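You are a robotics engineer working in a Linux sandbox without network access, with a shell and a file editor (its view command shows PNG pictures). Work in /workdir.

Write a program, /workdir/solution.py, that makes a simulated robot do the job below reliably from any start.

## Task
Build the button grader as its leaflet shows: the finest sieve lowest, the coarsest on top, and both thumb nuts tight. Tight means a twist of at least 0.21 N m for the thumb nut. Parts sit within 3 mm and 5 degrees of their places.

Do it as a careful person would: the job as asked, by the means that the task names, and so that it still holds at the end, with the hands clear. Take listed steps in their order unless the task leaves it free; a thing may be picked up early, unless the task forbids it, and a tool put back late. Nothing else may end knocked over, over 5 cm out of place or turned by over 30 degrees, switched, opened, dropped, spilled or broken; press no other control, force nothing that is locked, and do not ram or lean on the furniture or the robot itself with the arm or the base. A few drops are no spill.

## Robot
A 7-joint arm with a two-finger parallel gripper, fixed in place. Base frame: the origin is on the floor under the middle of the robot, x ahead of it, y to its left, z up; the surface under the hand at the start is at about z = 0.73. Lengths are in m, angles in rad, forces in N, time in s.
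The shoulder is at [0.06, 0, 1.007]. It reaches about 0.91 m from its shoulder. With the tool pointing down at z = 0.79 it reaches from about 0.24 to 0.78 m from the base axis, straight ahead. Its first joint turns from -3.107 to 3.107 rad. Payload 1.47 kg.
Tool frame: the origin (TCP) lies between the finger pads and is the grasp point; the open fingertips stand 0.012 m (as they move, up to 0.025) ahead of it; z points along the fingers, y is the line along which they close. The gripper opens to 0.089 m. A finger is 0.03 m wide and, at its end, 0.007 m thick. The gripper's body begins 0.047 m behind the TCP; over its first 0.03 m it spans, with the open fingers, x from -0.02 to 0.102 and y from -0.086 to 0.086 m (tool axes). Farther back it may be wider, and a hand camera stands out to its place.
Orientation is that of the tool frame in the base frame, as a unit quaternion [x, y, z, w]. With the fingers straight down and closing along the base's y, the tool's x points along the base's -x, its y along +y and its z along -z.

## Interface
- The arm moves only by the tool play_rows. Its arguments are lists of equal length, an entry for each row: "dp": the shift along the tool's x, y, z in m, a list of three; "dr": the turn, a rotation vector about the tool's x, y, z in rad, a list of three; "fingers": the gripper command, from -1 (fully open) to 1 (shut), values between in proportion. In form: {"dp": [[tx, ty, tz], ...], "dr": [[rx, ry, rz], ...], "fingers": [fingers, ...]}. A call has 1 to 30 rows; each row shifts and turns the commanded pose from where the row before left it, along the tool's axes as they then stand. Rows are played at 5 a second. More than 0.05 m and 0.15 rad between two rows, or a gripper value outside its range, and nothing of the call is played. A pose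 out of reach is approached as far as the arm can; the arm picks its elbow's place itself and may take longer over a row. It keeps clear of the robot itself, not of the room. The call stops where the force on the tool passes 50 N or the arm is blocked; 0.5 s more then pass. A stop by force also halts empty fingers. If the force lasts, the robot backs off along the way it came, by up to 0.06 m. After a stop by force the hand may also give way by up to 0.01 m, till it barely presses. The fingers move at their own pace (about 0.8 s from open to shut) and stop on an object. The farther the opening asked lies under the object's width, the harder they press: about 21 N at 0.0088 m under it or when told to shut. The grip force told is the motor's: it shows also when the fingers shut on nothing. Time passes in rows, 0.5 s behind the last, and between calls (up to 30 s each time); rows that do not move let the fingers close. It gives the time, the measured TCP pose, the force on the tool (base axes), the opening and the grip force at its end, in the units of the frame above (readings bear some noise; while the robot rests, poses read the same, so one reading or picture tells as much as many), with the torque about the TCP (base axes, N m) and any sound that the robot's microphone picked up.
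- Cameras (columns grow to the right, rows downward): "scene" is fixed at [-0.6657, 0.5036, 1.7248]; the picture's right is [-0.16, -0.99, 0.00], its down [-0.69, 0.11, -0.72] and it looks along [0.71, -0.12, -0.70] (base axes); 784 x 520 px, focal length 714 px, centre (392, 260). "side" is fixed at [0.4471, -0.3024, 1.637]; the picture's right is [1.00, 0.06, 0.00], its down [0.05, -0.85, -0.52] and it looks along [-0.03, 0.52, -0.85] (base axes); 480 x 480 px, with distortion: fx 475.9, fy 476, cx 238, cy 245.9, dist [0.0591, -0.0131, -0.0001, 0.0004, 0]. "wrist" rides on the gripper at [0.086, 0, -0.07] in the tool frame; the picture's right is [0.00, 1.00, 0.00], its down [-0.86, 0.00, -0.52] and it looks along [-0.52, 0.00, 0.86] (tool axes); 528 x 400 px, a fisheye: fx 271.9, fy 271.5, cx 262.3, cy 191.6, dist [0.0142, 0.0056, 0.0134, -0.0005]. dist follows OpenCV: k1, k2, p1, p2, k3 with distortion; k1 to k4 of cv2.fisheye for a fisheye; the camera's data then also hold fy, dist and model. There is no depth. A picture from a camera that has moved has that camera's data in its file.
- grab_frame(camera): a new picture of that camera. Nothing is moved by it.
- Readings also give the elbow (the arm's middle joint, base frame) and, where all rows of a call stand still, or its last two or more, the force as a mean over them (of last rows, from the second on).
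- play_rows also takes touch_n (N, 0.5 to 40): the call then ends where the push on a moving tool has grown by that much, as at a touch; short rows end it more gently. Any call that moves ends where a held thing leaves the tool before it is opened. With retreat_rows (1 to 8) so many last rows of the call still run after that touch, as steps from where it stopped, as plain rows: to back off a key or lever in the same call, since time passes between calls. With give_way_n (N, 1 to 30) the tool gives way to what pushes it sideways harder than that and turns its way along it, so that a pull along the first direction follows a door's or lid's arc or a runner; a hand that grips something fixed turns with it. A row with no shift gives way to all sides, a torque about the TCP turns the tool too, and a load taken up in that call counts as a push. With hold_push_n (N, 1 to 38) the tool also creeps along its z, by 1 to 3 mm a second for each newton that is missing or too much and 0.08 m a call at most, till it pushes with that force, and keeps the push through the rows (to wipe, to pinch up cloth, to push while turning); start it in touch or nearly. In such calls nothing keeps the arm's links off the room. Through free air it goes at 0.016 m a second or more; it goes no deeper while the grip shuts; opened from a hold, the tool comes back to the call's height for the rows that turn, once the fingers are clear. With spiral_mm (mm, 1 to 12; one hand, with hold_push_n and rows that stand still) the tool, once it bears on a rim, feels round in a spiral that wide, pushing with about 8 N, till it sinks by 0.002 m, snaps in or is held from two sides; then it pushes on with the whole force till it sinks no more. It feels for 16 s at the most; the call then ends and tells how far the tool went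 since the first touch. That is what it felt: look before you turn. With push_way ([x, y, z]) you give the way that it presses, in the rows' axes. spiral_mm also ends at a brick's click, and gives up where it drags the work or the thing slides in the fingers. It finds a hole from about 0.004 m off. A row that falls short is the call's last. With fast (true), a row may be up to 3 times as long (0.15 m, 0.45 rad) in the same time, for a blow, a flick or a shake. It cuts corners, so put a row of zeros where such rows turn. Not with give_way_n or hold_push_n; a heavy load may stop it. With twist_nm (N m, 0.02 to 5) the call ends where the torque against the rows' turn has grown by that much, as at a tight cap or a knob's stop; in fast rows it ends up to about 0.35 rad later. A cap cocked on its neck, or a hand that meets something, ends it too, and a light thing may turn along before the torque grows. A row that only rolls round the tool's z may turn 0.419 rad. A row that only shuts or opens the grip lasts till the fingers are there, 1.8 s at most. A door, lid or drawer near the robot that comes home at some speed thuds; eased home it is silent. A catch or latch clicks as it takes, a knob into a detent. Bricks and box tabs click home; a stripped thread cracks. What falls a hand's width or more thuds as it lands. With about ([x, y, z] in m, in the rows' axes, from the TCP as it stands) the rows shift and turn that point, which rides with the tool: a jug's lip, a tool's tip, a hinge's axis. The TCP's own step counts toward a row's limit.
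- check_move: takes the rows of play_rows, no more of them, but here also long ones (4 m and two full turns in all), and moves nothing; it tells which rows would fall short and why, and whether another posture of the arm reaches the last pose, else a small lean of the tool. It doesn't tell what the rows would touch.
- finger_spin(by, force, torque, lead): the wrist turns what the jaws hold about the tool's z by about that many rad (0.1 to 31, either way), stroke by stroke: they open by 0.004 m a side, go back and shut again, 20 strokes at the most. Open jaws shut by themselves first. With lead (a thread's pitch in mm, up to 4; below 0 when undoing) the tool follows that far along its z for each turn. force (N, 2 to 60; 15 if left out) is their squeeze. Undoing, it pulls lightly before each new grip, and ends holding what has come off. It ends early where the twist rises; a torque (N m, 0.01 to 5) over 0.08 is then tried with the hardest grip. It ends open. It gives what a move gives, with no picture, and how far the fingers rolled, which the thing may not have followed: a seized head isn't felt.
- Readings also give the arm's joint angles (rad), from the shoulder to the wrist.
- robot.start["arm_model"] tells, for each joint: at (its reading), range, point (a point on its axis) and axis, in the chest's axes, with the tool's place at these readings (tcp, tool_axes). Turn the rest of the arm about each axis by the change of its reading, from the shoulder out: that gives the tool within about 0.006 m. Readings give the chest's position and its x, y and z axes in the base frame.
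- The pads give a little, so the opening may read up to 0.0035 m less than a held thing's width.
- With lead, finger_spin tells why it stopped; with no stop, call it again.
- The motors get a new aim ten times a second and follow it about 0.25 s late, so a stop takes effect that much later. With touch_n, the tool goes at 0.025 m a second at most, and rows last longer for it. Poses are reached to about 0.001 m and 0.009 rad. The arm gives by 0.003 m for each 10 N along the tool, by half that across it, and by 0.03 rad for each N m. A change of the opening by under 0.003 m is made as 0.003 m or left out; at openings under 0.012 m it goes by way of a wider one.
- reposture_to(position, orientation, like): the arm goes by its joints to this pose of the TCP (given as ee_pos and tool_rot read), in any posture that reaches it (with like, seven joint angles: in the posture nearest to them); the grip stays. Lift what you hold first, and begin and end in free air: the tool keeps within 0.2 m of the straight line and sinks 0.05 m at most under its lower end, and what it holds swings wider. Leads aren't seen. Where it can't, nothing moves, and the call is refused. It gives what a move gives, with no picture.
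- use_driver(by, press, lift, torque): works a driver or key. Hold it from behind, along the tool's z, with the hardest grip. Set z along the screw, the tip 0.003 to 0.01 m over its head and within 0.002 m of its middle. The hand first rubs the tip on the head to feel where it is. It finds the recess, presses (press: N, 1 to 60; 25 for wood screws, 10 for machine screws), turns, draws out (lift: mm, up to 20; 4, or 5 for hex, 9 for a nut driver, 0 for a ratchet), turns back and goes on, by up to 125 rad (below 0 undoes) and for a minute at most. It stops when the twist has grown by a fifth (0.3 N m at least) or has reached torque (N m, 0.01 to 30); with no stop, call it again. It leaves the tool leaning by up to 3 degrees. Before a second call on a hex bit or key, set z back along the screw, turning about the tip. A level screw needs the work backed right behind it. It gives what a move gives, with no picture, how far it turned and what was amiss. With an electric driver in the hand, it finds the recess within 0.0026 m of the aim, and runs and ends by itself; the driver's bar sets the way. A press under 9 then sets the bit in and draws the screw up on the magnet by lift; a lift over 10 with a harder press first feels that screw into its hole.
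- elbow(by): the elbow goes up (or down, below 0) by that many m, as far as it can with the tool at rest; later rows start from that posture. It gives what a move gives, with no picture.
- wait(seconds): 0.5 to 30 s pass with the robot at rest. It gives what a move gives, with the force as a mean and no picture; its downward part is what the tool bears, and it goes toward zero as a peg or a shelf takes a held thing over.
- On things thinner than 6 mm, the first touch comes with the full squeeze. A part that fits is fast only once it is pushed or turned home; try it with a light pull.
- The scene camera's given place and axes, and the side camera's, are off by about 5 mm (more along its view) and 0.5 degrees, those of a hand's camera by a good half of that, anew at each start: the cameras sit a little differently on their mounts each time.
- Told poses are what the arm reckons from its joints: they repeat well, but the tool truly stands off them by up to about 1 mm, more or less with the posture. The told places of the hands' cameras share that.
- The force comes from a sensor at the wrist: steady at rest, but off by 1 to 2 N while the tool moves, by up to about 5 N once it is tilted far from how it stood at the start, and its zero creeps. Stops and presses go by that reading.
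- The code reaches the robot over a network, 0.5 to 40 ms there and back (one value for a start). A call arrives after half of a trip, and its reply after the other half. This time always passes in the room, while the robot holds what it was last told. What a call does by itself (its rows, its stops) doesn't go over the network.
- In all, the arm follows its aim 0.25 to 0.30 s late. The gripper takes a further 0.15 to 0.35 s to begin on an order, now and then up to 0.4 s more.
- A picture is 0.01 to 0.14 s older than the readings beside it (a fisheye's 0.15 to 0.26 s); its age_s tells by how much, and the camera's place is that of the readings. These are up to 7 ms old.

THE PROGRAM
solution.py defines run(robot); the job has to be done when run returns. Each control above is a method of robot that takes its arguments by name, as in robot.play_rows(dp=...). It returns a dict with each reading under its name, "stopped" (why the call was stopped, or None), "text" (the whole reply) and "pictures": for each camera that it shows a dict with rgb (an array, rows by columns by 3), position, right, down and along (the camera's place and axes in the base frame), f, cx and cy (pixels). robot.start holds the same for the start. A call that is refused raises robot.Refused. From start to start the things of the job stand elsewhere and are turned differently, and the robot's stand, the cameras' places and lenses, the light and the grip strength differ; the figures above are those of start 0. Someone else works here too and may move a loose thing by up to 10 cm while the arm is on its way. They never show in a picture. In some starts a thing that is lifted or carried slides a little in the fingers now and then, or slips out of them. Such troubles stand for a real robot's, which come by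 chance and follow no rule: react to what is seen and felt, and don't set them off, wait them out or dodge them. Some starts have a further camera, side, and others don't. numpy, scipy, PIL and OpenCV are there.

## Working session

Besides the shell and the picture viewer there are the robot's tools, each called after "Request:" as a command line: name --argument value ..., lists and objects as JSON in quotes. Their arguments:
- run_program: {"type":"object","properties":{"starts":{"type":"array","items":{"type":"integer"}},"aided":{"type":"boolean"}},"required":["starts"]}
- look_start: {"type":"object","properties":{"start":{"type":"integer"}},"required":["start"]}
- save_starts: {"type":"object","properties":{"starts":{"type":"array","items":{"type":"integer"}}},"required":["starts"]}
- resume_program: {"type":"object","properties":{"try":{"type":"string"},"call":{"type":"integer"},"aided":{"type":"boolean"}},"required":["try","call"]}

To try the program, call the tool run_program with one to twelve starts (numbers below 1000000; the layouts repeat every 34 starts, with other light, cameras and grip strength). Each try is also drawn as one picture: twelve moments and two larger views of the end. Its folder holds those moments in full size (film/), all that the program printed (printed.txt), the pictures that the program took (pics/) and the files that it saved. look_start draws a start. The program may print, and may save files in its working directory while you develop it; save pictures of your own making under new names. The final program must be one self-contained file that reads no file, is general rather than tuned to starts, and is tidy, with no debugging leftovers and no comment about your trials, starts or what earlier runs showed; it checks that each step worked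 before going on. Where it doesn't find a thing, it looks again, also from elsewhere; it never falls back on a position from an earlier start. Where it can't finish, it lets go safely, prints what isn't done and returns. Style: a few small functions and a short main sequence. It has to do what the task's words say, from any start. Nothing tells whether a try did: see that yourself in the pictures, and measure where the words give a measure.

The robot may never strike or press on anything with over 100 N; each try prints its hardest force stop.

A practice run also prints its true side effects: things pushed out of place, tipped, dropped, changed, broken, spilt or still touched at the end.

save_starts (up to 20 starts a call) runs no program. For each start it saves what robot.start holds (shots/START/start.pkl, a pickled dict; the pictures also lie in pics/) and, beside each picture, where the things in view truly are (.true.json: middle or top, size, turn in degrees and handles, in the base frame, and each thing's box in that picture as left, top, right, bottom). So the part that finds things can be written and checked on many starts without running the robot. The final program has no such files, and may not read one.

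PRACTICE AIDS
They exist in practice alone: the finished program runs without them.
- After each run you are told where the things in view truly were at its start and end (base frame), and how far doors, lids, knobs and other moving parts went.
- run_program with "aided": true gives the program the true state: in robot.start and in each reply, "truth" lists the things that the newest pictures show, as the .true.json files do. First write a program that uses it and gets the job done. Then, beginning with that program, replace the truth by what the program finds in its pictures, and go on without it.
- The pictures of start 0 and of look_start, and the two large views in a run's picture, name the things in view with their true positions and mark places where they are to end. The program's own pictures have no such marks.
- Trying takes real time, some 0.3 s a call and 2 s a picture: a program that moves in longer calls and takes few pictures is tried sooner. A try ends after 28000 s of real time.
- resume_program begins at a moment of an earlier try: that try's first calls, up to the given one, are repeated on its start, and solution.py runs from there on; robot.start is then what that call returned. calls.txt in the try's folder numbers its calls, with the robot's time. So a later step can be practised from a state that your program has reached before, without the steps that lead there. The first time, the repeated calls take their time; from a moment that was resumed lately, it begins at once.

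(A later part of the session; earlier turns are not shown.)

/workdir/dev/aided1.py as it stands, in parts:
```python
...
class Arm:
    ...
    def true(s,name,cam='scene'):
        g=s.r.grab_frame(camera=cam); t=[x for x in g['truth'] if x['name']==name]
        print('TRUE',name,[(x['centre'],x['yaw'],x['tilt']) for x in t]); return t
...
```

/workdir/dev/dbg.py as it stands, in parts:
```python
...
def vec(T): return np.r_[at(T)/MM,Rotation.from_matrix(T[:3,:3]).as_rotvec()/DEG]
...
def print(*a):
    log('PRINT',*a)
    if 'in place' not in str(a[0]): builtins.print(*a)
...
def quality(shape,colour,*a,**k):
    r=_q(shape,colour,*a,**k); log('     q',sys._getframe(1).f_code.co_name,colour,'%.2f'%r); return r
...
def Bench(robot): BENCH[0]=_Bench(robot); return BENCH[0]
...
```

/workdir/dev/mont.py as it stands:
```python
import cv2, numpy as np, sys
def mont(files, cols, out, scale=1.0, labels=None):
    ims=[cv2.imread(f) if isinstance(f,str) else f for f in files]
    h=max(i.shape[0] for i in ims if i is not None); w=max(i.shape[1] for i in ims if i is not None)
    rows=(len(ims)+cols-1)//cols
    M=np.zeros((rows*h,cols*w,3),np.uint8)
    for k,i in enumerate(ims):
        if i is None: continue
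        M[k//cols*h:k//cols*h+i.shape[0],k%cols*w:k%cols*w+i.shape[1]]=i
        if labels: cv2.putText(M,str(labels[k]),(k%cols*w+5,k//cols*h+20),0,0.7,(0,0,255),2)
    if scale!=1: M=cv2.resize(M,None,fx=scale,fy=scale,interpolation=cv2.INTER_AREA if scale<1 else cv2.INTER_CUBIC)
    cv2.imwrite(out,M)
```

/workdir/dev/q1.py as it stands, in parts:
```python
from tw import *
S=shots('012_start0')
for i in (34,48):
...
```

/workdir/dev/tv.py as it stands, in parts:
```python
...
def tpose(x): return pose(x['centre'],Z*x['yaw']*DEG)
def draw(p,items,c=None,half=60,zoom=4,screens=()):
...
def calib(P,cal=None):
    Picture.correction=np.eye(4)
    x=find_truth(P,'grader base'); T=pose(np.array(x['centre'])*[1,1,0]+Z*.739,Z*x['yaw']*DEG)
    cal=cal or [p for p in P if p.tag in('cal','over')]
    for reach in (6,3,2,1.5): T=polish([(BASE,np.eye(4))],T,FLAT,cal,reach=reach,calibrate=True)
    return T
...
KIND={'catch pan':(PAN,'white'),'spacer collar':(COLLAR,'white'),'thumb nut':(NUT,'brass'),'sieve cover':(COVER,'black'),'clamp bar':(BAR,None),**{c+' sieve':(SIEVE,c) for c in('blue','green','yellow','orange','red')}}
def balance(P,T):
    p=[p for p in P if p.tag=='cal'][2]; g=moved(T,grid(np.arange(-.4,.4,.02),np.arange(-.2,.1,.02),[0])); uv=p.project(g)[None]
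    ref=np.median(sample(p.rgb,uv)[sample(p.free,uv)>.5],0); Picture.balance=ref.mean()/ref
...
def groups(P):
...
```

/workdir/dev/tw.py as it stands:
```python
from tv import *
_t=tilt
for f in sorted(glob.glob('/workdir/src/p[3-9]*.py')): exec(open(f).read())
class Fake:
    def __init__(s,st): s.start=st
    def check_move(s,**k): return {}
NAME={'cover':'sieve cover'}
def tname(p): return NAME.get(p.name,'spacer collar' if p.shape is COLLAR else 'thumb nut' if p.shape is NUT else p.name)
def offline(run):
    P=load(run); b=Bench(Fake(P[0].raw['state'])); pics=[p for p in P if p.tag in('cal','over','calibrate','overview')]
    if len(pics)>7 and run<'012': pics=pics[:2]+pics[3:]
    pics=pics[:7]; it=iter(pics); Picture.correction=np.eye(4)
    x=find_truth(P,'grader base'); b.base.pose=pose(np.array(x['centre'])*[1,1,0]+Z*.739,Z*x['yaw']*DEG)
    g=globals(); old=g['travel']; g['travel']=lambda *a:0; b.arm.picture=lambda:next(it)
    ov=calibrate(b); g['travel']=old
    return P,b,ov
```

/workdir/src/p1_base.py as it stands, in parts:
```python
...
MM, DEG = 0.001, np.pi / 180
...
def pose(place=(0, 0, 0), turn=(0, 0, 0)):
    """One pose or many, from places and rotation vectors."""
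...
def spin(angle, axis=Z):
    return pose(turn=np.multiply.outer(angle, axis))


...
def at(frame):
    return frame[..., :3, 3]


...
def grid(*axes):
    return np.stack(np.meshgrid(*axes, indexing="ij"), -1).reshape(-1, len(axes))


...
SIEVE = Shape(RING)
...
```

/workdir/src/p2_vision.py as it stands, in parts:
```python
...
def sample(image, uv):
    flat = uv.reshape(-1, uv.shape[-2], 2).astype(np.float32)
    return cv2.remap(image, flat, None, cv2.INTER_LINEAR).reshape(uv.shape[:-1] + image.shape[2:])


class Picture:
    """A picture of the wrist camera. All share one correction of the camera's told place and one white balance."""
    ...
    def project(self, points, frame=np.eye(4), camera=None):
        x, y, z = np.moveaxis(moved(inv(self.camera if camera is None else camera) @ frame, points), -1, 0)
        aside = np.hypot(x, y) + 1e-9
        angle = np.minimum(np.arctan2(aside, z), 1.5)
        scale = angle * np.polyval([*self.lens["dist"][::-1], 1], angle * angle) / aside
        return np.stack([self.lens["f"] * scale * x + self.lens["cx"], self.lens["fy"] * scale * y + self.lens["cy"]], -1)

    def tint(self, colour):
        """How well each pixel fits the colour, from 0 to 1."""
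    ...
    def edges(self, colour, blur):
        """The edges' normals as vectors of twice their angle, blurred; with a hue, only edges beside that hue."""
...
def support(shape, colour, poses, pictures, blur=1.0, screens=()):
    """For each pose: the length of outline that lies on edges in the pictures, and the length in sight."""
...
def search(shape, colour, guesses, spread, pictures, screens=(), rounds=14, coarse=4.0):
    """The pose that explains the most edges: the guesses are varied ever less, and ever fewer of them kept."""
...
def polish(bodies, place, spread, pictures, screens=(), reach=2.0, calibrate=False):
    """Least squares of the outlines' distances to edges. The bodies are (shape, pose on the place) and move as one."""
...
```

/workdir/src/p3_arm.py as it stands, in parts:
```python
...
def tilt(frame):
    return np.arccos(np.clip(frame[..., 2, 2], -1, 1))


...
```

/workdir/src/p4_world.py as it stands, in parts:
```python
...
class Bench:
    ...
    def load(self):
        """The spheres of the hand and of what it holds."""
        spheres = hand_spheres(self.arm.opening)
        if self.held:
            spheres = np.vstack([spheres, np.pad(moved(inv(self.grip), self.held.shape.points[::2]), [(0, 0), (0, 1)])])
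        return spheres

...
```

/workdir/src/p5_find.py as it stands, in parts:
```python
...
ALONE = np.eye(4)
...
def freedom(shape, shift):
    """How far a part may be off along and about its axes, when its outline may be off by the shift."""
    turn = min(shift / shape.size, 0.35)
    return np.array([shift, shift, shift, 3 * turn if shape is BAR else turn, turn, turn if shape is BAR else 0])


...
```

View /workdir/dev/a.png

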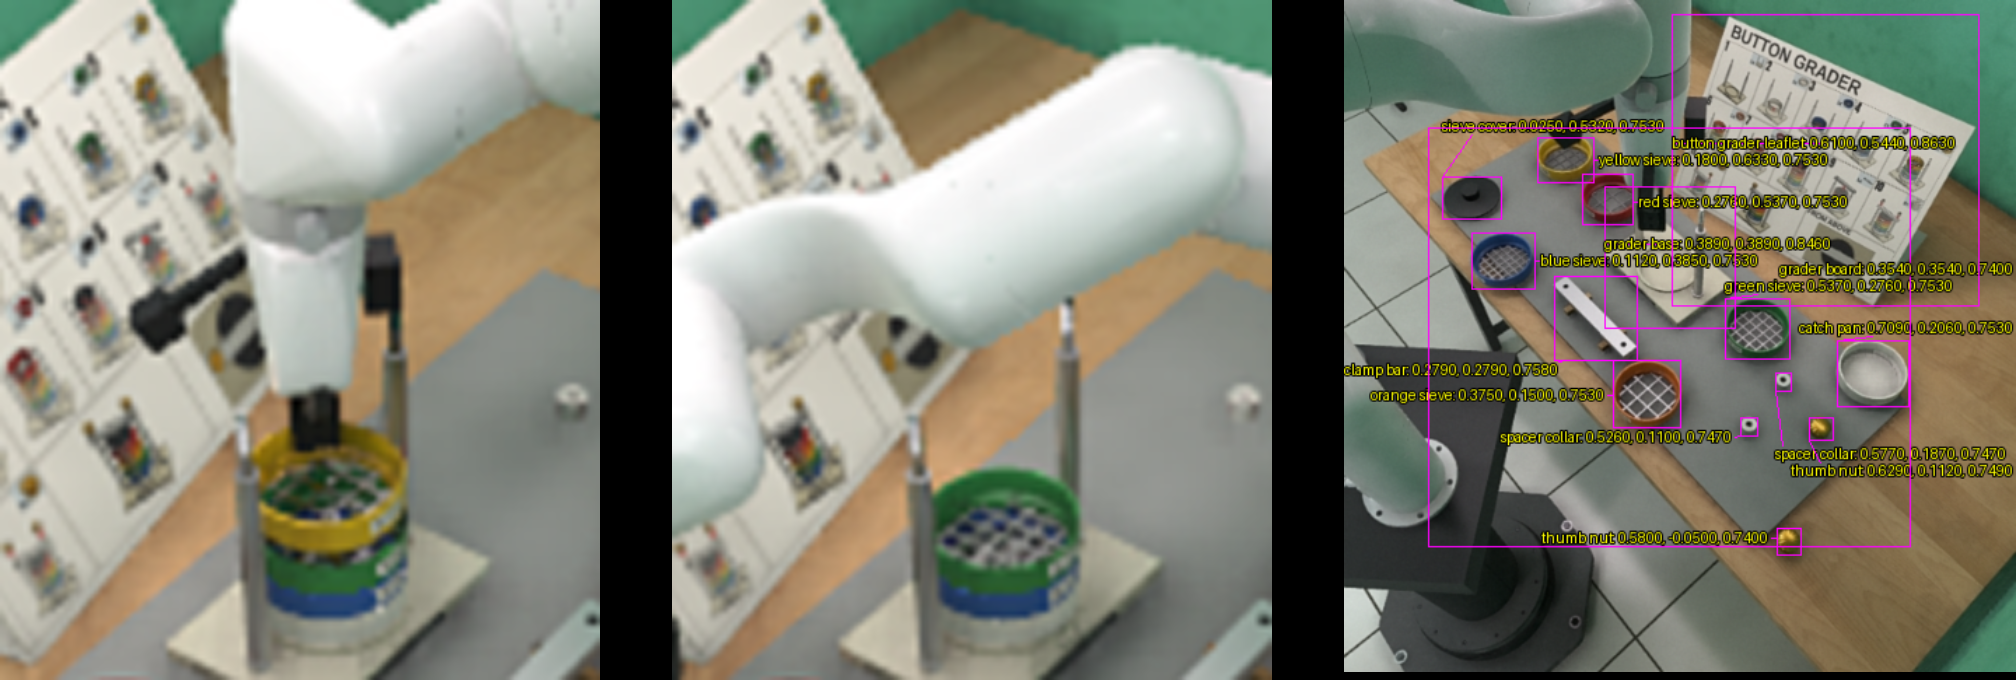

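```bash
cd /workdir/runs/012_start1; grep -v "find_grader\|label_turn\|recover\|in place" log.txt | sed 's/the commanded pose.*pos \[/ pos [/; s/stopped: stopped in//; s/the force on the tool changed by as much as was asked/TOUCH/' | cut -c1-200 | awk '/examine clamp bar/{f=1} f' | head -110
```

```text
[c239 p59 cpu83] examine clamp bar at [385.5 315.4 758.3] tilt 0.0 yaw -45.0 | err [0.5 0.4 0.3] ttilt 0 tyaw -45.0
[c243 p60 cpu83]      q close_on None 0.78
[c246 p60 cpu83]    play_rows {'touch_n': 5} stopped: None pos [384.  314.7 779.4] F [0.1 0.  0.4] Mz 0.010 w 46.0 t 406.8 
[c247 p60 cpu83] close_on clamp bar at [384.5 314.4 759. ] tilt 0.2 yaw -44.9 | err [-0.5 -0.6  1. ] ttilt 0 tyaw -45.0 part-in-hand [ 0.6 -0.  20.6] lean 0.0 w 26.0 hand lean 0
[c249 p61 cpu84]      q measure_grip None 0.60
[c249 p61 cpu84] measure_grip clamp bar at [384.8 314.9 799. ] tilt 0.4 yaw -44.8 | err [-0.2  0.9  1. ] ttilt 0 tyaw -45.0 part-in-hand [ 0.3 -0.2 20.5] lean 0.6 w 26.0
[c252 p62 cpu84]      q measure_grip None 0.50
[c252 p62 cpu84] measure_grip clamp bar at [473.2 404.5 973.6] tilt 0.4 yaw -44.7 | err [-0.8  0.5  1.6] ttilt 0 tyaw -45.0 part-in-hand [ 0.2 -0.2 20.3] lean 0.2 w 26.0
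[c255 p62 cpu84]    play_rows {'touch_n': 3}  row 18: TOUCH;  pos [494.8 424.2 938.7] F [ 0.1  0.  -0.9] Mz 0.000 w 26.0 t 420.6 
[c255 p62 cpu84] lower 
[c259 p63 cpu85]      q confirm None 0.70
[c259 p63 cpu85] confirm clamp bar False off [ 1.1 -0.5  3.1 -6.1 -0.6  0.3] at [495.5 423.6 920.1] tilt 6.1 yaw -44.8 | err [-0.5 -0.4  3.1] ttilt 0 tyaw -45.0
[c265 p65 cpu87]      q measure None 0.64
[c265 p65 cpu87] examine clamp bar at [498.4 426.4 913.7] tilt 17.5 yaw -45.1 | err [ 2.4  2.4 -3.3] ttilt 0 tyaw -45.0
[c269 p66 cpu87]      q close_on None 0.62
[c272 p66 cpu87]    play_rows {'touch_n': 5} stopped: None pos [491.5 422.1 936.4] F [-0.1  0.2  0.1] Mz -0.010 w 46.4 t 443.8 
[c273 p66 cpu87] close_on clamp bar at [496.5 424.9 914.9] tilt 17.3 yaw -45.1 | err [ 0.5  0.9 -2.1] ttilt 0 tyaw -45.0 part-in-hand [-0.6  0.  23.2] lean 0.0 w 28.3 hand lean 17
[c275 p67 cpu87]      q measure_grip None 0.55
[c275 p67 cpu87] measure_grip clamp bar at [496.4 424.4 952.8] tilt 15.9 yaw -45.3 | err [ 0.4  0.4 -0.2] ttilt 7 tyaw -45.0 part-in-hand [-0.7  0.6 22.3] lean 1.9 w 27.1
[c278 p68 cpu87]      q measure_grip None 0.65
[c278 p68 cpu87] measure_grip clamp bar at [473.6 404.1 974. ] tilt 1.6 yaw -44.6 | err [ 0.6  1.1 -0. ] ttilt 8 tyaw -45.0 part-in-hand [-0.6  0.5 22. ] lean 3.2 w 27.1
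[c285 p68 cpu88]    play_rows {'touch_n': 3}  row 3: TOUCH;  pos [489.1 422.1 983.3] F [-0.1  0.  -1.3] Mz 0.000 w 27.1 t 456.6 
[c289 p68 cpu88]    play_rows {'touch_n': 3}  row 3: TOUCH;  pos [488.7 423.5 983. ] F [0.3 0.1 0.5] Mz 0.000 w 26.8 t 460.6 
[c296 p68 cpu88]    play_rows {'touch_n': 3}  row 3: TOUCH;  pos [490.1 421.6 983.1] F [-0.1  0.  -1.5] Mz 0.000 w 26.8 t 467.4 
[c299 p68 cpu88]    play_rows {'touch_n': 3}  row 3: TOUCH;  pos [487.8 422.5 983. ] F [0.3 0.3 0.1] Mz 0.010 w 26.8 t 470.5 
[c304 p68 cpu88]    play_rows {'touch_n': 3}  row 3: TOUCH;  pos [490.4 423.3 982.9] F [0.2 0.1 0.3] Mz 0.010 w 26.8 t 475.4 
[c312 p68 cpu88]    play_rows {'touch_n': 3}  row 3: TOUCH;  pos [488.1 422.3 982.8] F [-0.2 -0.1 -1.2] Mz 0.010 w 26.8 t 483.3 
[c317 p68 cpu88]    play_rows {'touch_n': 3}  row 3: TOUCH;  pos [488.9 423.4 981.7] F [-0.1 -0.1 -1.3] Mz 0.010 w 26.0 t 488.3 
[c322 p68 cpu88]    play_rows {'touch_n': 3}  row 4: TOUCH;  pos [487.3 424.1 981.7] F [-0.1  0.  -1.2] Mz 0.010 w 26.0 t 493.4 
[c327 p68 cpu88]    play_rows {'touch_n': 3}  row 4: TOUCH;  pos [490.6 420.7 981.6] F [-0.4  0.   0.2] Mz 0.020 w 26.0 t 498.5 
[c330 p68 cpu88]    play_rows {'touch_n': 3}  row 4: TOUCH;  pos [486.4 421.6 981.3] F [-0.2 -0.1  0.2] Mz 0.040 w 26.0 t 501.7 
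[c334 p68 cpu88]    play_rows {'touch_n': 3}  row 4: TOUCH;  pos [491.6 423.5 981. ] F [0.5 0.4 0. ] Mz 0.050 w 26.0 t 505.8 
[c339 p68 cpu88]    play_rows {'touch_n': 3}  row 4: TOUCH;  pos [488.9 420.6 981.1] F [0.  0.  0.2] Mz 0.010 w 26.0 t 510.9 
[c343 p68 cpu88]    play_rows {'touch_n': 3}  row 3: TOUCH;  pos [489.4 424.9 981.2] F [-0.1 -0.2  0.3] Mz 0.040 w 26.0 t 514.9 
[c344 p68 cpu88] lower TROUBLE it doesn't go onto its seat
[c344 p68 cpu88] PRINT clamp bar: it doesn't go onto its seat
[c348 p68 cpu88]    play_rows {'touch_n': 3}  row 8: TOUCH;  pos [247.5 558.8 767.9] F [-0.2 -0.1 -1.1] Mz 0.010 w 26.0 t 524.7 
[c351 p68 cpu88] set_down 
[c357 p70 cpu89]      q measure None 0.03
[c357 p70 cpu89] examine TROUBLE it isn't where it was seen
[c357 p70 cpu89] PRINT clamp bar: it isn't where it was seen; looking again
[c366 p73 cpu92]      q spot_bar None 0.17
[c366 p73 cpu100]      q spot_bar None 0.78
[c366 p73 cpu101] survey 
      clamp bar at [247.8 558.7 745.7] tilt 1.5 yaw 75.4 | err [ 0.8  1.7 -0.3] ttilt 0 tyaw -105.0
      right collar at [365.5 195.9 750. ] tilt 0.0 yaw 0.0 | err [-181.5  103.9    3. ] ttilt 0 tyaw -104.0
      left collar at [757.8 263.8 750. ] tilt 0.0 yaw 0.0 | err [2.8 0.8 3. ] ttilt 0 tyaw -17.0
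      right thumb nut at [745.8  56.9 750. ] tilt 0.0 yaw 0.0 | err [-2.2  5.9 10. ] ttilt 0 tyaw -30.0
      left thumb nut at [706.6 212.4 750. ] tilt 0.0 yaw 0.0 | err [ 0.6 -0.6  1. ] ttilt 0 tyaw 30.0
[c372 p75 cpu101]      q measure None 0.62
[c372 p75 cpu102] examine clamp bar at [246.9 558.  746. ] tilt 0.0 yaw 75.4 | err [-0.1  1.   0. ] ttilt 0 tyaw -105.0
[c376 p76 cpu102]      q close_on None 0.76
[c379 p76 cpu102]    play_rows {'touch_n': 5} stopped: None pos [246.3 557.1 766. ] F [-0.3  0.1  0.6] Mz 0.020 w 46.4 t 582.7 
[c380 p76 cpu102] close_on clamp bar at [246.3 557.7 747.1] tilt 0.3 yaw 75.5 | err [-0.7  0.7  1.1] ttilt 0 tyaw -105.0 part-in-hand [ 0.3 -0.  19.1] lean 0.0 w 26.0 hand lean 0
[c382 p77 cpu102]      q measure_grip None 0.73
[c382 p77 cpu102] measure_grip clamp bar at [246.2 557.8 787.4] tilt 2.3 yaw 75.4 | err [-0.8  0.8  1.4] ttilt 0 tyaw -105.0 part-in-hand [ 0.6 -0.1 18.5] lean 2.2 w 26.0
[c385 p78 cpu102]      q measure_grip None 0.68
[c385 p78 cpu102] measure_grip clamp bar at [474.1 403.7 972.4] tilt 0.2 yaw 134.9 | err [ 0.1 -0.3  1.4] ttilt 2 tyaw -45.0 part-in-hand [ 0.1  0.1 18.7] lean 2.0 w 26.0
[c390 p78 cpu103]    play_rows {'touch_n': 3}  row 5: TOUCH;  pos [493.4 424.1 970.3] F [ 0.7  1.4 -1.8] Mz 0.130 w 26.0 t 596.9 
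[c391 p78 cpu103]    play_rows {'touch_n': 6}  row 14: TOUCH;  pos [493.7 424.1 937.7] F [0.1 0.3 0.8] Mz 0.040 w 26.0 t 600.4 
[c391 p78 cpu103] lower 
[c395 p79 cpu104]      q confirm None 0.63
[c395 p79 cpu104] confirm clamp bar False off [ -0.7  -0.4   2.3   1.7   4.5 179.6] at [493.6 425.  919.3] tilt 3.1 yaw 134.8 | err [-0.4 -0.   2.3] ttilt 0 tyaw -45.0
[c401 p81 cpu105]      q measure None 0.56
[c401 p81 cpu105] examine clamp bar at [496.3 426.7 917.6] tilt 16.8 yaw 134.7 | err [2.3 1.7 0.6] ttilt 0 tyaw -45.0
[c405 p82 cpu105]      q close_on None 0.63
[c408 p82 cpu105]    play_rows {'touch_n': 5} stopped: None pos [490.5 421.3 939.5] F [-0.2  0.   0.2] Mz 0.010 w 46.4 t 627.9 
[c409 p82 cpu105] close_on clamp bar at [495.3 425.5 917.4] tilt 16.8 yaw 134.8 | err [1.3 0.5 0.4] ttilt 0 tyaw -45.0 part-in-hand [-0.2 -0.  23.2] lean 0.0 w 28.1 hand lean 17
[c411 p83 cpu105]      q measure_grip None 0.57
[c411 p83 cpu105] measure_grip clamp bar at [495.9 425.6 956.3] tilt 12.1 yaw 134.5 | err [0.9 0.6 0.3] ttilt 2 tyaw -45.0 part-in-hand [-0.2  0.4 23.6] lean 4.7 w 27.6
[c414 p84 cpu105]      q measure_grip None 0.57
[c414 p84 cpu105] measure_grip clamp bar at [473.4 403.1 973.1] tilt 1.7 yaw 135.7 | err [0.4 1.1 0.1] ttilt 10 tyaw -44.0 part-in-hand [-0.1  0.4 24.1] lean 6.6 w 27.6
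[c418 p84 cpu106]    play_rows {'touch_n': 3}  row 3: TOUCH;  pos [492.8 422.2 982.9] F [-0.1  0.6 -1.4] Mz -0.040 w 26.8 t 638.2 
[c421 p84 cpu106]    play_rows {'touch_n': 3}  row 4: TOUCH;  pos [491.6 423.3 984.7] F [ 0.7 -0.2 -0.4] Mz 0.050 w 26.8 t 641.4 
[c424 p84 cpu106]    play_rows {'touch_n': 3}  row 9: TOUCH;  pos [493.3 422.  964.4] F [ 0.7  0.6 -1.6] Mz -0.070 w 26.8 t 645.6 
[c425 p84 cpu106]    play_rows {'touch_n': 6}  row 10: TOUCH;  pos [493.  422.7 942.5] F [-0.6  0.2  1. ] Mz -0.070 w 26.4 t 648.3 
[c425 p84 cpu106] lower 
[c429 p85 cpu107]      q confirm None 0.63
[c429 p85 cpu107] confirm clamp bar True off [  -0.3   -0.1    1.9   -0.3    0.5 -179.9] at [494.6 424.7 918.9] tilt 0.4 yaw 135.2 | err [-0.4  0.7  1.9] ttilt 0 tyaw -45.0
[c438 p88 cpu108]      q measure white 0.22
[c438 p88 cpu108] examine TROUBLE it isn't where it was seen
[c438 p88 cpu108] PRINT right collar: it isn't where it was seen; looking again
[c447 p91 cpu111] survey 
      right collar at [757.8 263.8 750. ] tilt 0.0 yaw 0.0 | err [2.8 0.8 3. ] ttilt 0 tyaw -17.0
      left collar at [363.7 194.1 750. ] tilt 0.0 yaw 0.0 | err [-183.3  102.1    3. ] ttilt 0 tyaw -104.0
      right thumb nut at [747.6  55.2 750. ] tilt 0.0 yaw 0.0 | err [-0.4  4.2 10. ] ttilt 0 tyaw -30.0
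      left thumb nut at [706.6 212.4 750. ] tilt 0.0 yaw 0.0 | err [ 0.6 -0.6  1. ] ttilt 0 tyaw 30.0
[c457 p94 cpu112]      q measure white 0.03
[c457 p94 cpu112] examine TROUBLE it isn't where it was seen
[c457 p94 cpu112] PRINT right collar: it isn't where it was seen; looking again
[c466 p97 cpu115] survey 
      right collar at [546.   90.2 750. ] tilt 0.0 yaw 0.0 | err [-1.  -1.8  3. ] ttilt 0 tyaw -104.0
      left collar at [795.  230.2 750. ] tilt 0.0 yaw 0.0 | err [3.  1.2 3. ] ttilt 0 tyaw -18.0
      right thumb nut at [745.8  56.9 750. ] tilt 0.0 yaw 0.0 | err [-2.2  5.9 10. ] ttilt 0 tyaw -30.0
      left thumb nut at [706.6 212.4 750. ] tilt 0.0 yaw 0.0 | err [ 0.6 -0.6  1. ] ttilt 0 tyaw 30.0
[c475 p100 cpu116]      q measure white 0.68
[c475 p100 cpu116] examine right collar at [547.4  92.3 747. ] tilt 0.0 yaw 149.9 | err [0.4 0.3 0. ] ttilt 0 tyaw -104.0
[c479 p101 cpu119]      q close_on white 0.66
[c482 p101 cpu119]    play_rows {'touch_n': 5} stopped: None pos [547.7  92.  768.6] F [-0.2  0.1  0.4] Mz 0.010 w 41.5 t 738.5 
[c483 p101 cpu119] close_on right collar at [547.9  92.  749. ] tilt 0.2 yaw 150.5 | err [0.9 0.  2. ] ttilt 0 tyaw -104.0 part-in-hand [-0.1 -0.  20.7] lean 0.0 w 22.1 hand lean 0
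[c485 p102 cpu119]      q measure_grip white 0.60
[c485 p102 cpu119] measure_grip right collar at [547.7  91.8 788.5] tilt 0.8 yaw 150.5 | err [-0.3  0.8  1.5] ttilt 0 tyaw -104.0 part-in-hand [-0.3 -0.3 21. ] lean 0.9 w 22.1
[c488 p103 cpu119]      q measure_grip white 0.54
[c488 p103 cpu119] measure_grip right collar at [545.  371.8 975.4] tilt 1.0 yaw 165.9 | err [-0.  -0.2  1.4] ttilt 1 tyaw -89.0 part-in-hand [-0.5  0.4 20.7] lean 0.8 w 22.1
[c491 p103 cpu120]    play_rows {'touch_n': 3}  row 10: TOUCH;  pos [547.1 372.8 961.9] F [-0.3 -1.5  0. ] Mz 0.000 w 22.1 t 752.5 
[c492 p103 cpu120]    play_rows {'touch_n': 6}  row 5: TOUCH;  pos [547.1 372.8 957. ] F [ 0.1 -0.7  0.9] Mz 0.000 w 22.1 t 754.0 
[c493 p103 cpu120]    play_rows {'touch_n': 10}  row 4: TOUCH;  pos [547.  372.8 953.5] F [ 0.1 -0.6  1. ] Mz 0.010 w 22.1 t 755.5 
[c493 p103 cpu120] lower 
[c497 p104 cpu122]      q confirm white 0.47
[c497 p104 cpu122] confirm right collar False off [  -0.2    1.     3.3   -0.6   -1.3 -150. ] at [547.6 373.5 935.3] tilt 1.0 yaw 165.1 | err [0.6 0.5 3.3] ttilt 0 tyaw -90.0
```

```bash
cd /workdir/dev; cat >> tw.py <<'EOF'
def restore(p):
    """A bench as it was when the picture was taken."""
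    s=p.raw; b=Bench(Fake(s['state'])); Picture.correction=s['fix']; Picture.balance=s['balance']
    for t,(n,T,pl) in zip([b.base,b.board,b.leaflet,*b.rests,*b.parts],s['world']['things']):
        t.pose,t.placed=T,pl
        if n==s['world']['held']: b.held=t
    b.grip=s['world']['grip']; return b
def part(b,name): return [p for p in b.parts if name in p.name][0]
def truth_of(pics,name,near):
    xs=[x for p in pics for x in p.truth if x['name']==name]
    return min(xs,key=lambda x:norm(np.array(x['centre'])-near)) if xs else None
EOF
cat > q2.py <<'EOF'
from tw import *
P=load('012_start0'); ims=[]
for i in (146,147,148,159,160,161):
    p=P[i]; b=restore(p); x=truth_of([p],'thumb nut',np.array([.539,.033,.754])); print(i,p.tag,x and (x['centre'],x['tilt'],x['yaw']))
    ims.append(draw(p,[],c=x['centre'],half=40,zoom=5))
    o=np.round(p.project(np.array([x['centre']]))[0]).astype(int)
for i in (146,147,148,159,160,161):
    p=P[i];x=truth_of([p],'thumb nut',np.array([.539,.033,.754])); o=np.round(p.project(np.array([x['centre']]))[0])-40
    t=np.dstack([p.tint('brass')*120,norm(p.edges('brass',0),axis=2)*255,norm(p.edges('brass',0),axis=2)*255]).clip(0,255).astype(np.uint8)
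    ims.append(cv2.resize(cv2.warpAffine(t,np.float32([[1,0,-o[0]],[0,1,-o[1]]]),(80,80)),None,fx=5,fy=5,interpolation=cv2.INTER_NEAREST))
mont(ims,6,'a.png',0.8)
EOF
python q2.py
```

```text
146 look ([0.539, 0.033, 0.754], 90, 90.0)
147 look ([0.539, 0.033, 0.754], 90, 90.0)
148 look ([0.539, 0.033, 0.754], 90, 90.0)
159 look ([0.539, 0.033, 0.754], 90, 90.0)
160 look ([0.539, 0.033, 0.754], 90, 90.0)
161 look ([0.539, 0.033, 0.754], 90, 90.0)
```

View /workdir/dev/a.png

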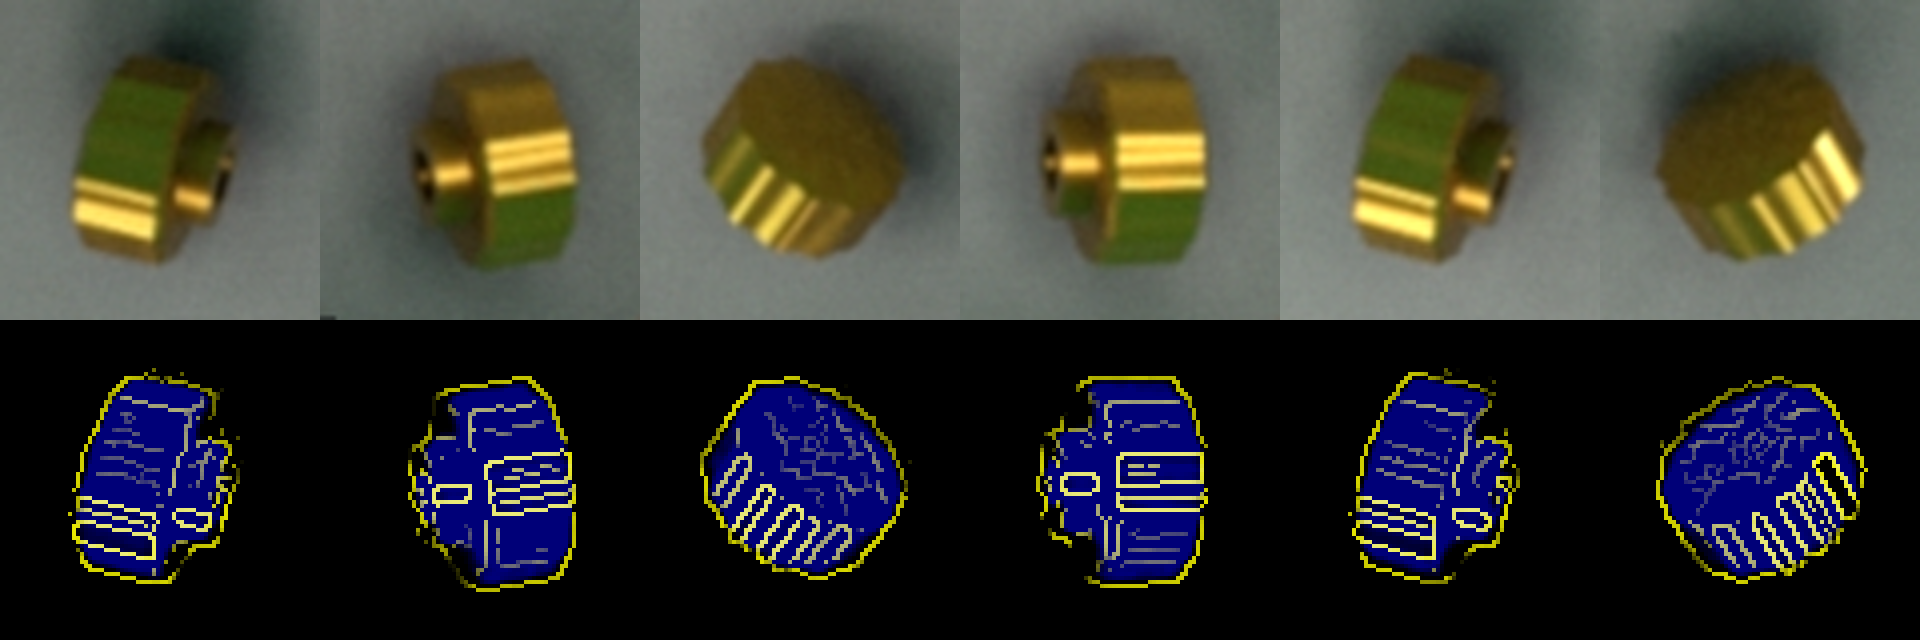

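```bash
cd /workdir/dev; cat > q3.py <<'EOF'
from tw import *
P=load('012_start0'); ims=[]
for idx,name in (((146,147,148),'right thumb'),((159,160,161),'left thumb')):
    pics=[P[i] for i in idx]; b=restore(pics[-1]); p=part(b,name); x=truth_of(pics,'thumb nut',np.array([.539,.033,.754]))
    print('rough',at(p.pose)-x['centre'])
    shape, screens, spread = p.shape, b.screens([p]), freedom(p.shape, 6 * MM)
    turn, lean = grid(np.arange(12) * 30 * DEG, np.array([0, 35, 90, 180]) * DEG).T
    guesses =[p.pose, *pose(at(p.pose)) @ spin(turn) @ spin(lean, Y)]
    F=search(shape,p.colour,guesses,spread,pics,screens); print(vec(F),tilt(F)/DEG,quality(shape,p.colour,F,pics,screens))
    F=polish([(shape,ALONE)],F,spread,pics,screens); print(vec(F),tilt(F)/DEG,quality(shape,p.colour,F,pics,screens))
    G=search(shape,p.colour,pose(x['centre'])@spin(np.arange(12)*30*DEG)@spin(np.pi/2,Y),spread/3,pics,screens); print(vec(G),tilt(G)/DEG,quality(shape,p.colour,G,pics,screens),support(shape,p.colour,np.array([F,G]),pics))
    ims+=[draw(q,[(shape,F)],c=x['centre'],half=40,zoom=5) for q in pics]+[draw(q,[(shape,G)],c=x['centre'],half=40,zoom=5) for q in pics]
mont(ims,6,'a.png',0.8)
EOF
python q3.py
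```

```text
rough [ 0.01  0.   -0.  ]
[538.36  34.13 751.09  27.29  12.47   1.12] 30.0075894972708 0.23164604327582847
[538.06  34.32 751.82  27.56  12.38   1.06] 30.21693310033477 0.2246335340930937
[538.5   33.04 754.85   0.59  88.84  -0.69] 88.83731049720903 0.3296086441442557 (array([157.85, 277.39]), array([702.7 , 841.58]))
rough [ 0. -0. -0.]
[537.74  31.7  749.85 -10.59  28.29  84.38] 27.48244613697728 0.21976355790630747
[538.05  31.66 749.55 -10.82  28.63  84.36] 27.844360773308463 0.20869993650396157
[538.04  32.92 754.91  -0.31  87.43   0.19] 87.431420116255 0.3015147595456436 (array([146.14, 255.06]), array([700.26, 845.92]))
```

View /workdir/dev/a.png

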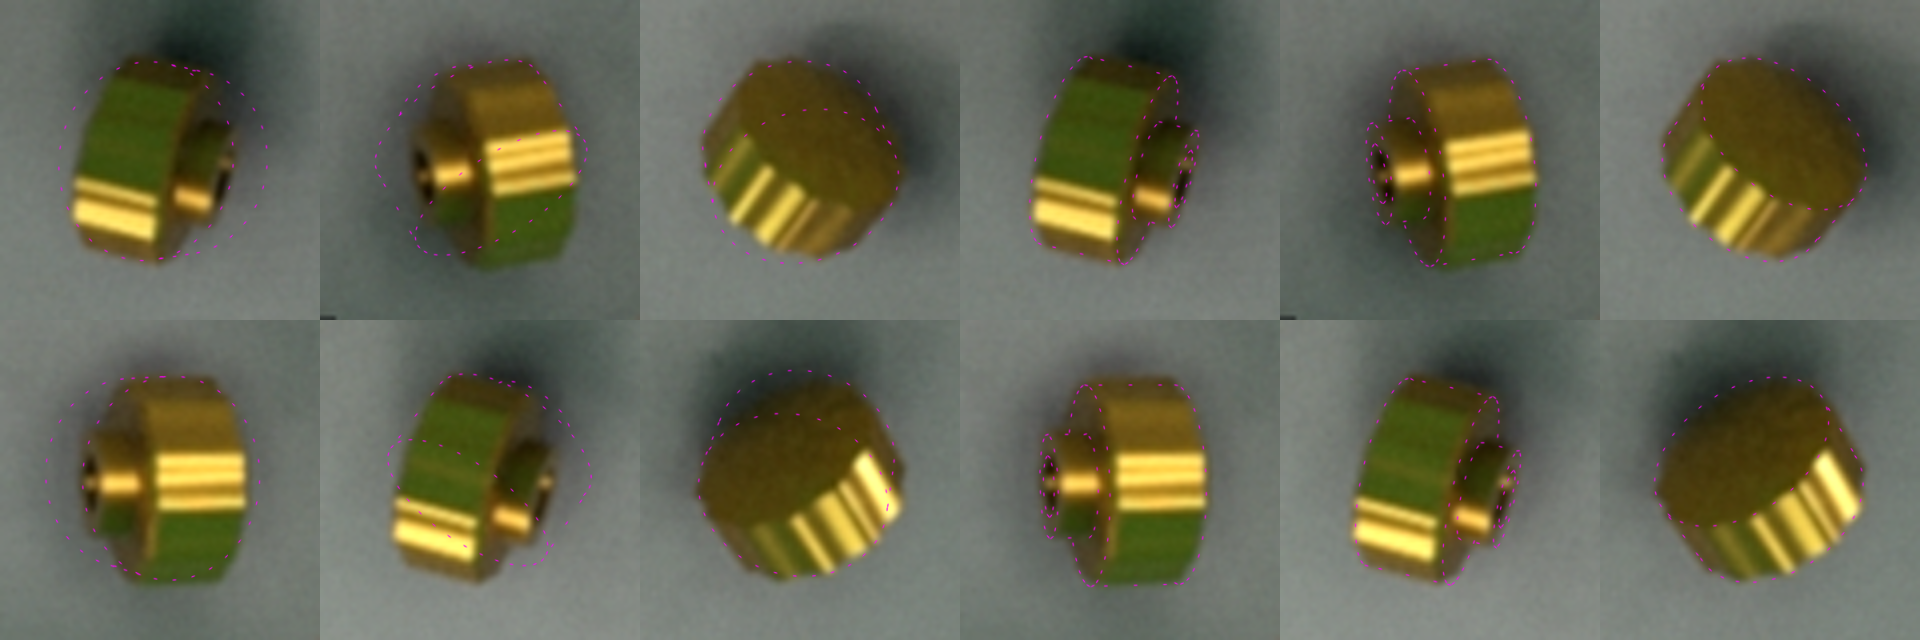

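```bash
cd /workdir/dev; ls ../shots | sort -n | tr '\n' ' '; ls ../shots/3 ../shots/3/pics; cat > q4.py <<'EOF'
import pickle,json,glob,cv2,numpy as np
from mont import mont
tiles=[]
for s in range(34):
    st=pickle.load(open(f'../shots/{s}/start.pkl','rb')); row=[]
    T={c:json.load(open(glob.glob(f'../shots/{s}/pics/*{c}.true.json')[0])) for c in st['pictures']}
    for col in('blue','green','yellow','orange','red'):
        best=None
        for c in ('scene','side'):
            if c not in T: continue
            L=T[c] if isinstance(T[c],list) else T[c].get('things',[])
            for x in L:
                if x['name']==col+' sieve':
                    p=st['pictures'][c]; d=np.array(x['centre'])-p['position']; u=np.array([d@p['right'],d@p['down']])/(d@p['along'])*p['f']+[p['cx'],p['cy']]; r=0.055*p['f']/(d@p['along'])
                    im=cv2.resize(cv2.getRectSubPix(p['rgb'][:,:,::-1].copy(),(int(2*r),int(2*r)),tuple(map(float,u))),(90,90),interpolation=cv2.INTER_CUBIC)
                    sc=cv2.cvtColor(im,cv2.COLOR_BGR2HSV)[...,1].mean()+im[30:60,30:60].mean(2).std()*3
                    if best is None or sc>best[0]: best=(sc,im)
        row.append(best[1] if best else np.zeros((90,90,3),np.uint8))
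    tiles.append(np.hstack(row))
mont(tiles,4,'a.png',1.0,list(range(34)))
EOF
python q4.py
```

```text
0 1 2 3 4 5 6 7 8 9 10 11 12 13 14 15 16 17 18 19 20 21 22 23 24 25 26 27 28 29 30 31 32 33 56 60 34022 500011 777777 999999 ../shots/3:
pics
start.pkl

../shots/3/pics:
000_scene.json
000_scene.png
000_scene.true.json
000_side.json
000_side.png
000_side.true.json
000_wrist.json
000_wrist.png
000_wrist.true.json
```

View /workdir/dev/a.png

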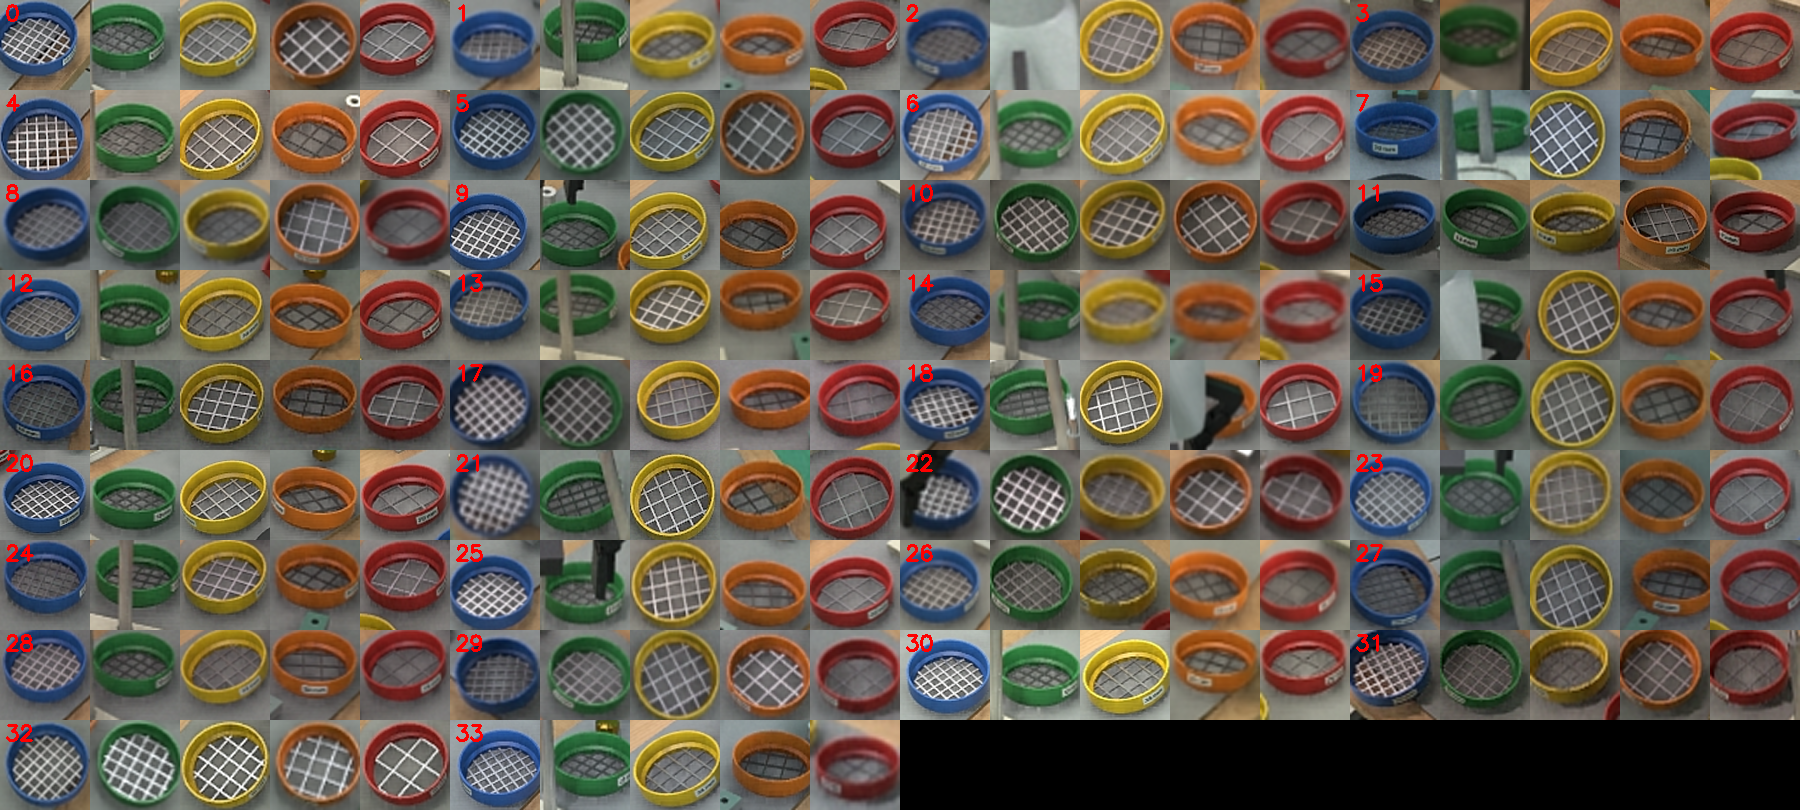

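```bash
cd /workdir/dev; cat > q5.py <<'EOF'
from tw import *
ims=[]
def unwrap(p,T,col):
    a,z=grid(np.arange(-90,90,1)*DEG,np.arange(14,-8,-.7)*MM).T
    pts=np.stack([.05*np.sin(a),-.05*np.cos(a),z],1); uv=p.project(pts,T).reshape(180,-1,2).transpose(1,0,2).copy()
    im=sample(p.rgb,uv)[...,::-1]; t=sample(p.tint(col),uv)
    return cv2.resize(np.vstack([np.clip(im*1.3,0,255),np.dstack([t]*3)*255]).astype(np.uint8),None,fx=2,fy=2)
L=[]
for run in ['011_start23','011_start9','011_start20']:
    P=load(run); B=calib(P); balance(P,B)
    for x,pics in groups(P):
        shape,col=KIND[x['name']]
        if shape is SIEVE:
            T=polish([(shape,ALONE)],tpose(x),freedom(shape,2*MM),pics)
            for p in pics:
                way=at(inv(T)@p.camera)+.05*Y; ims.append(unwrap(p,T,col)); L.append('%.2f'%(-way[1]/norm(way)))
mont(ims,5,'a.png',1.0,L)
EOF
python q5.py
```

```text
(no output)
```

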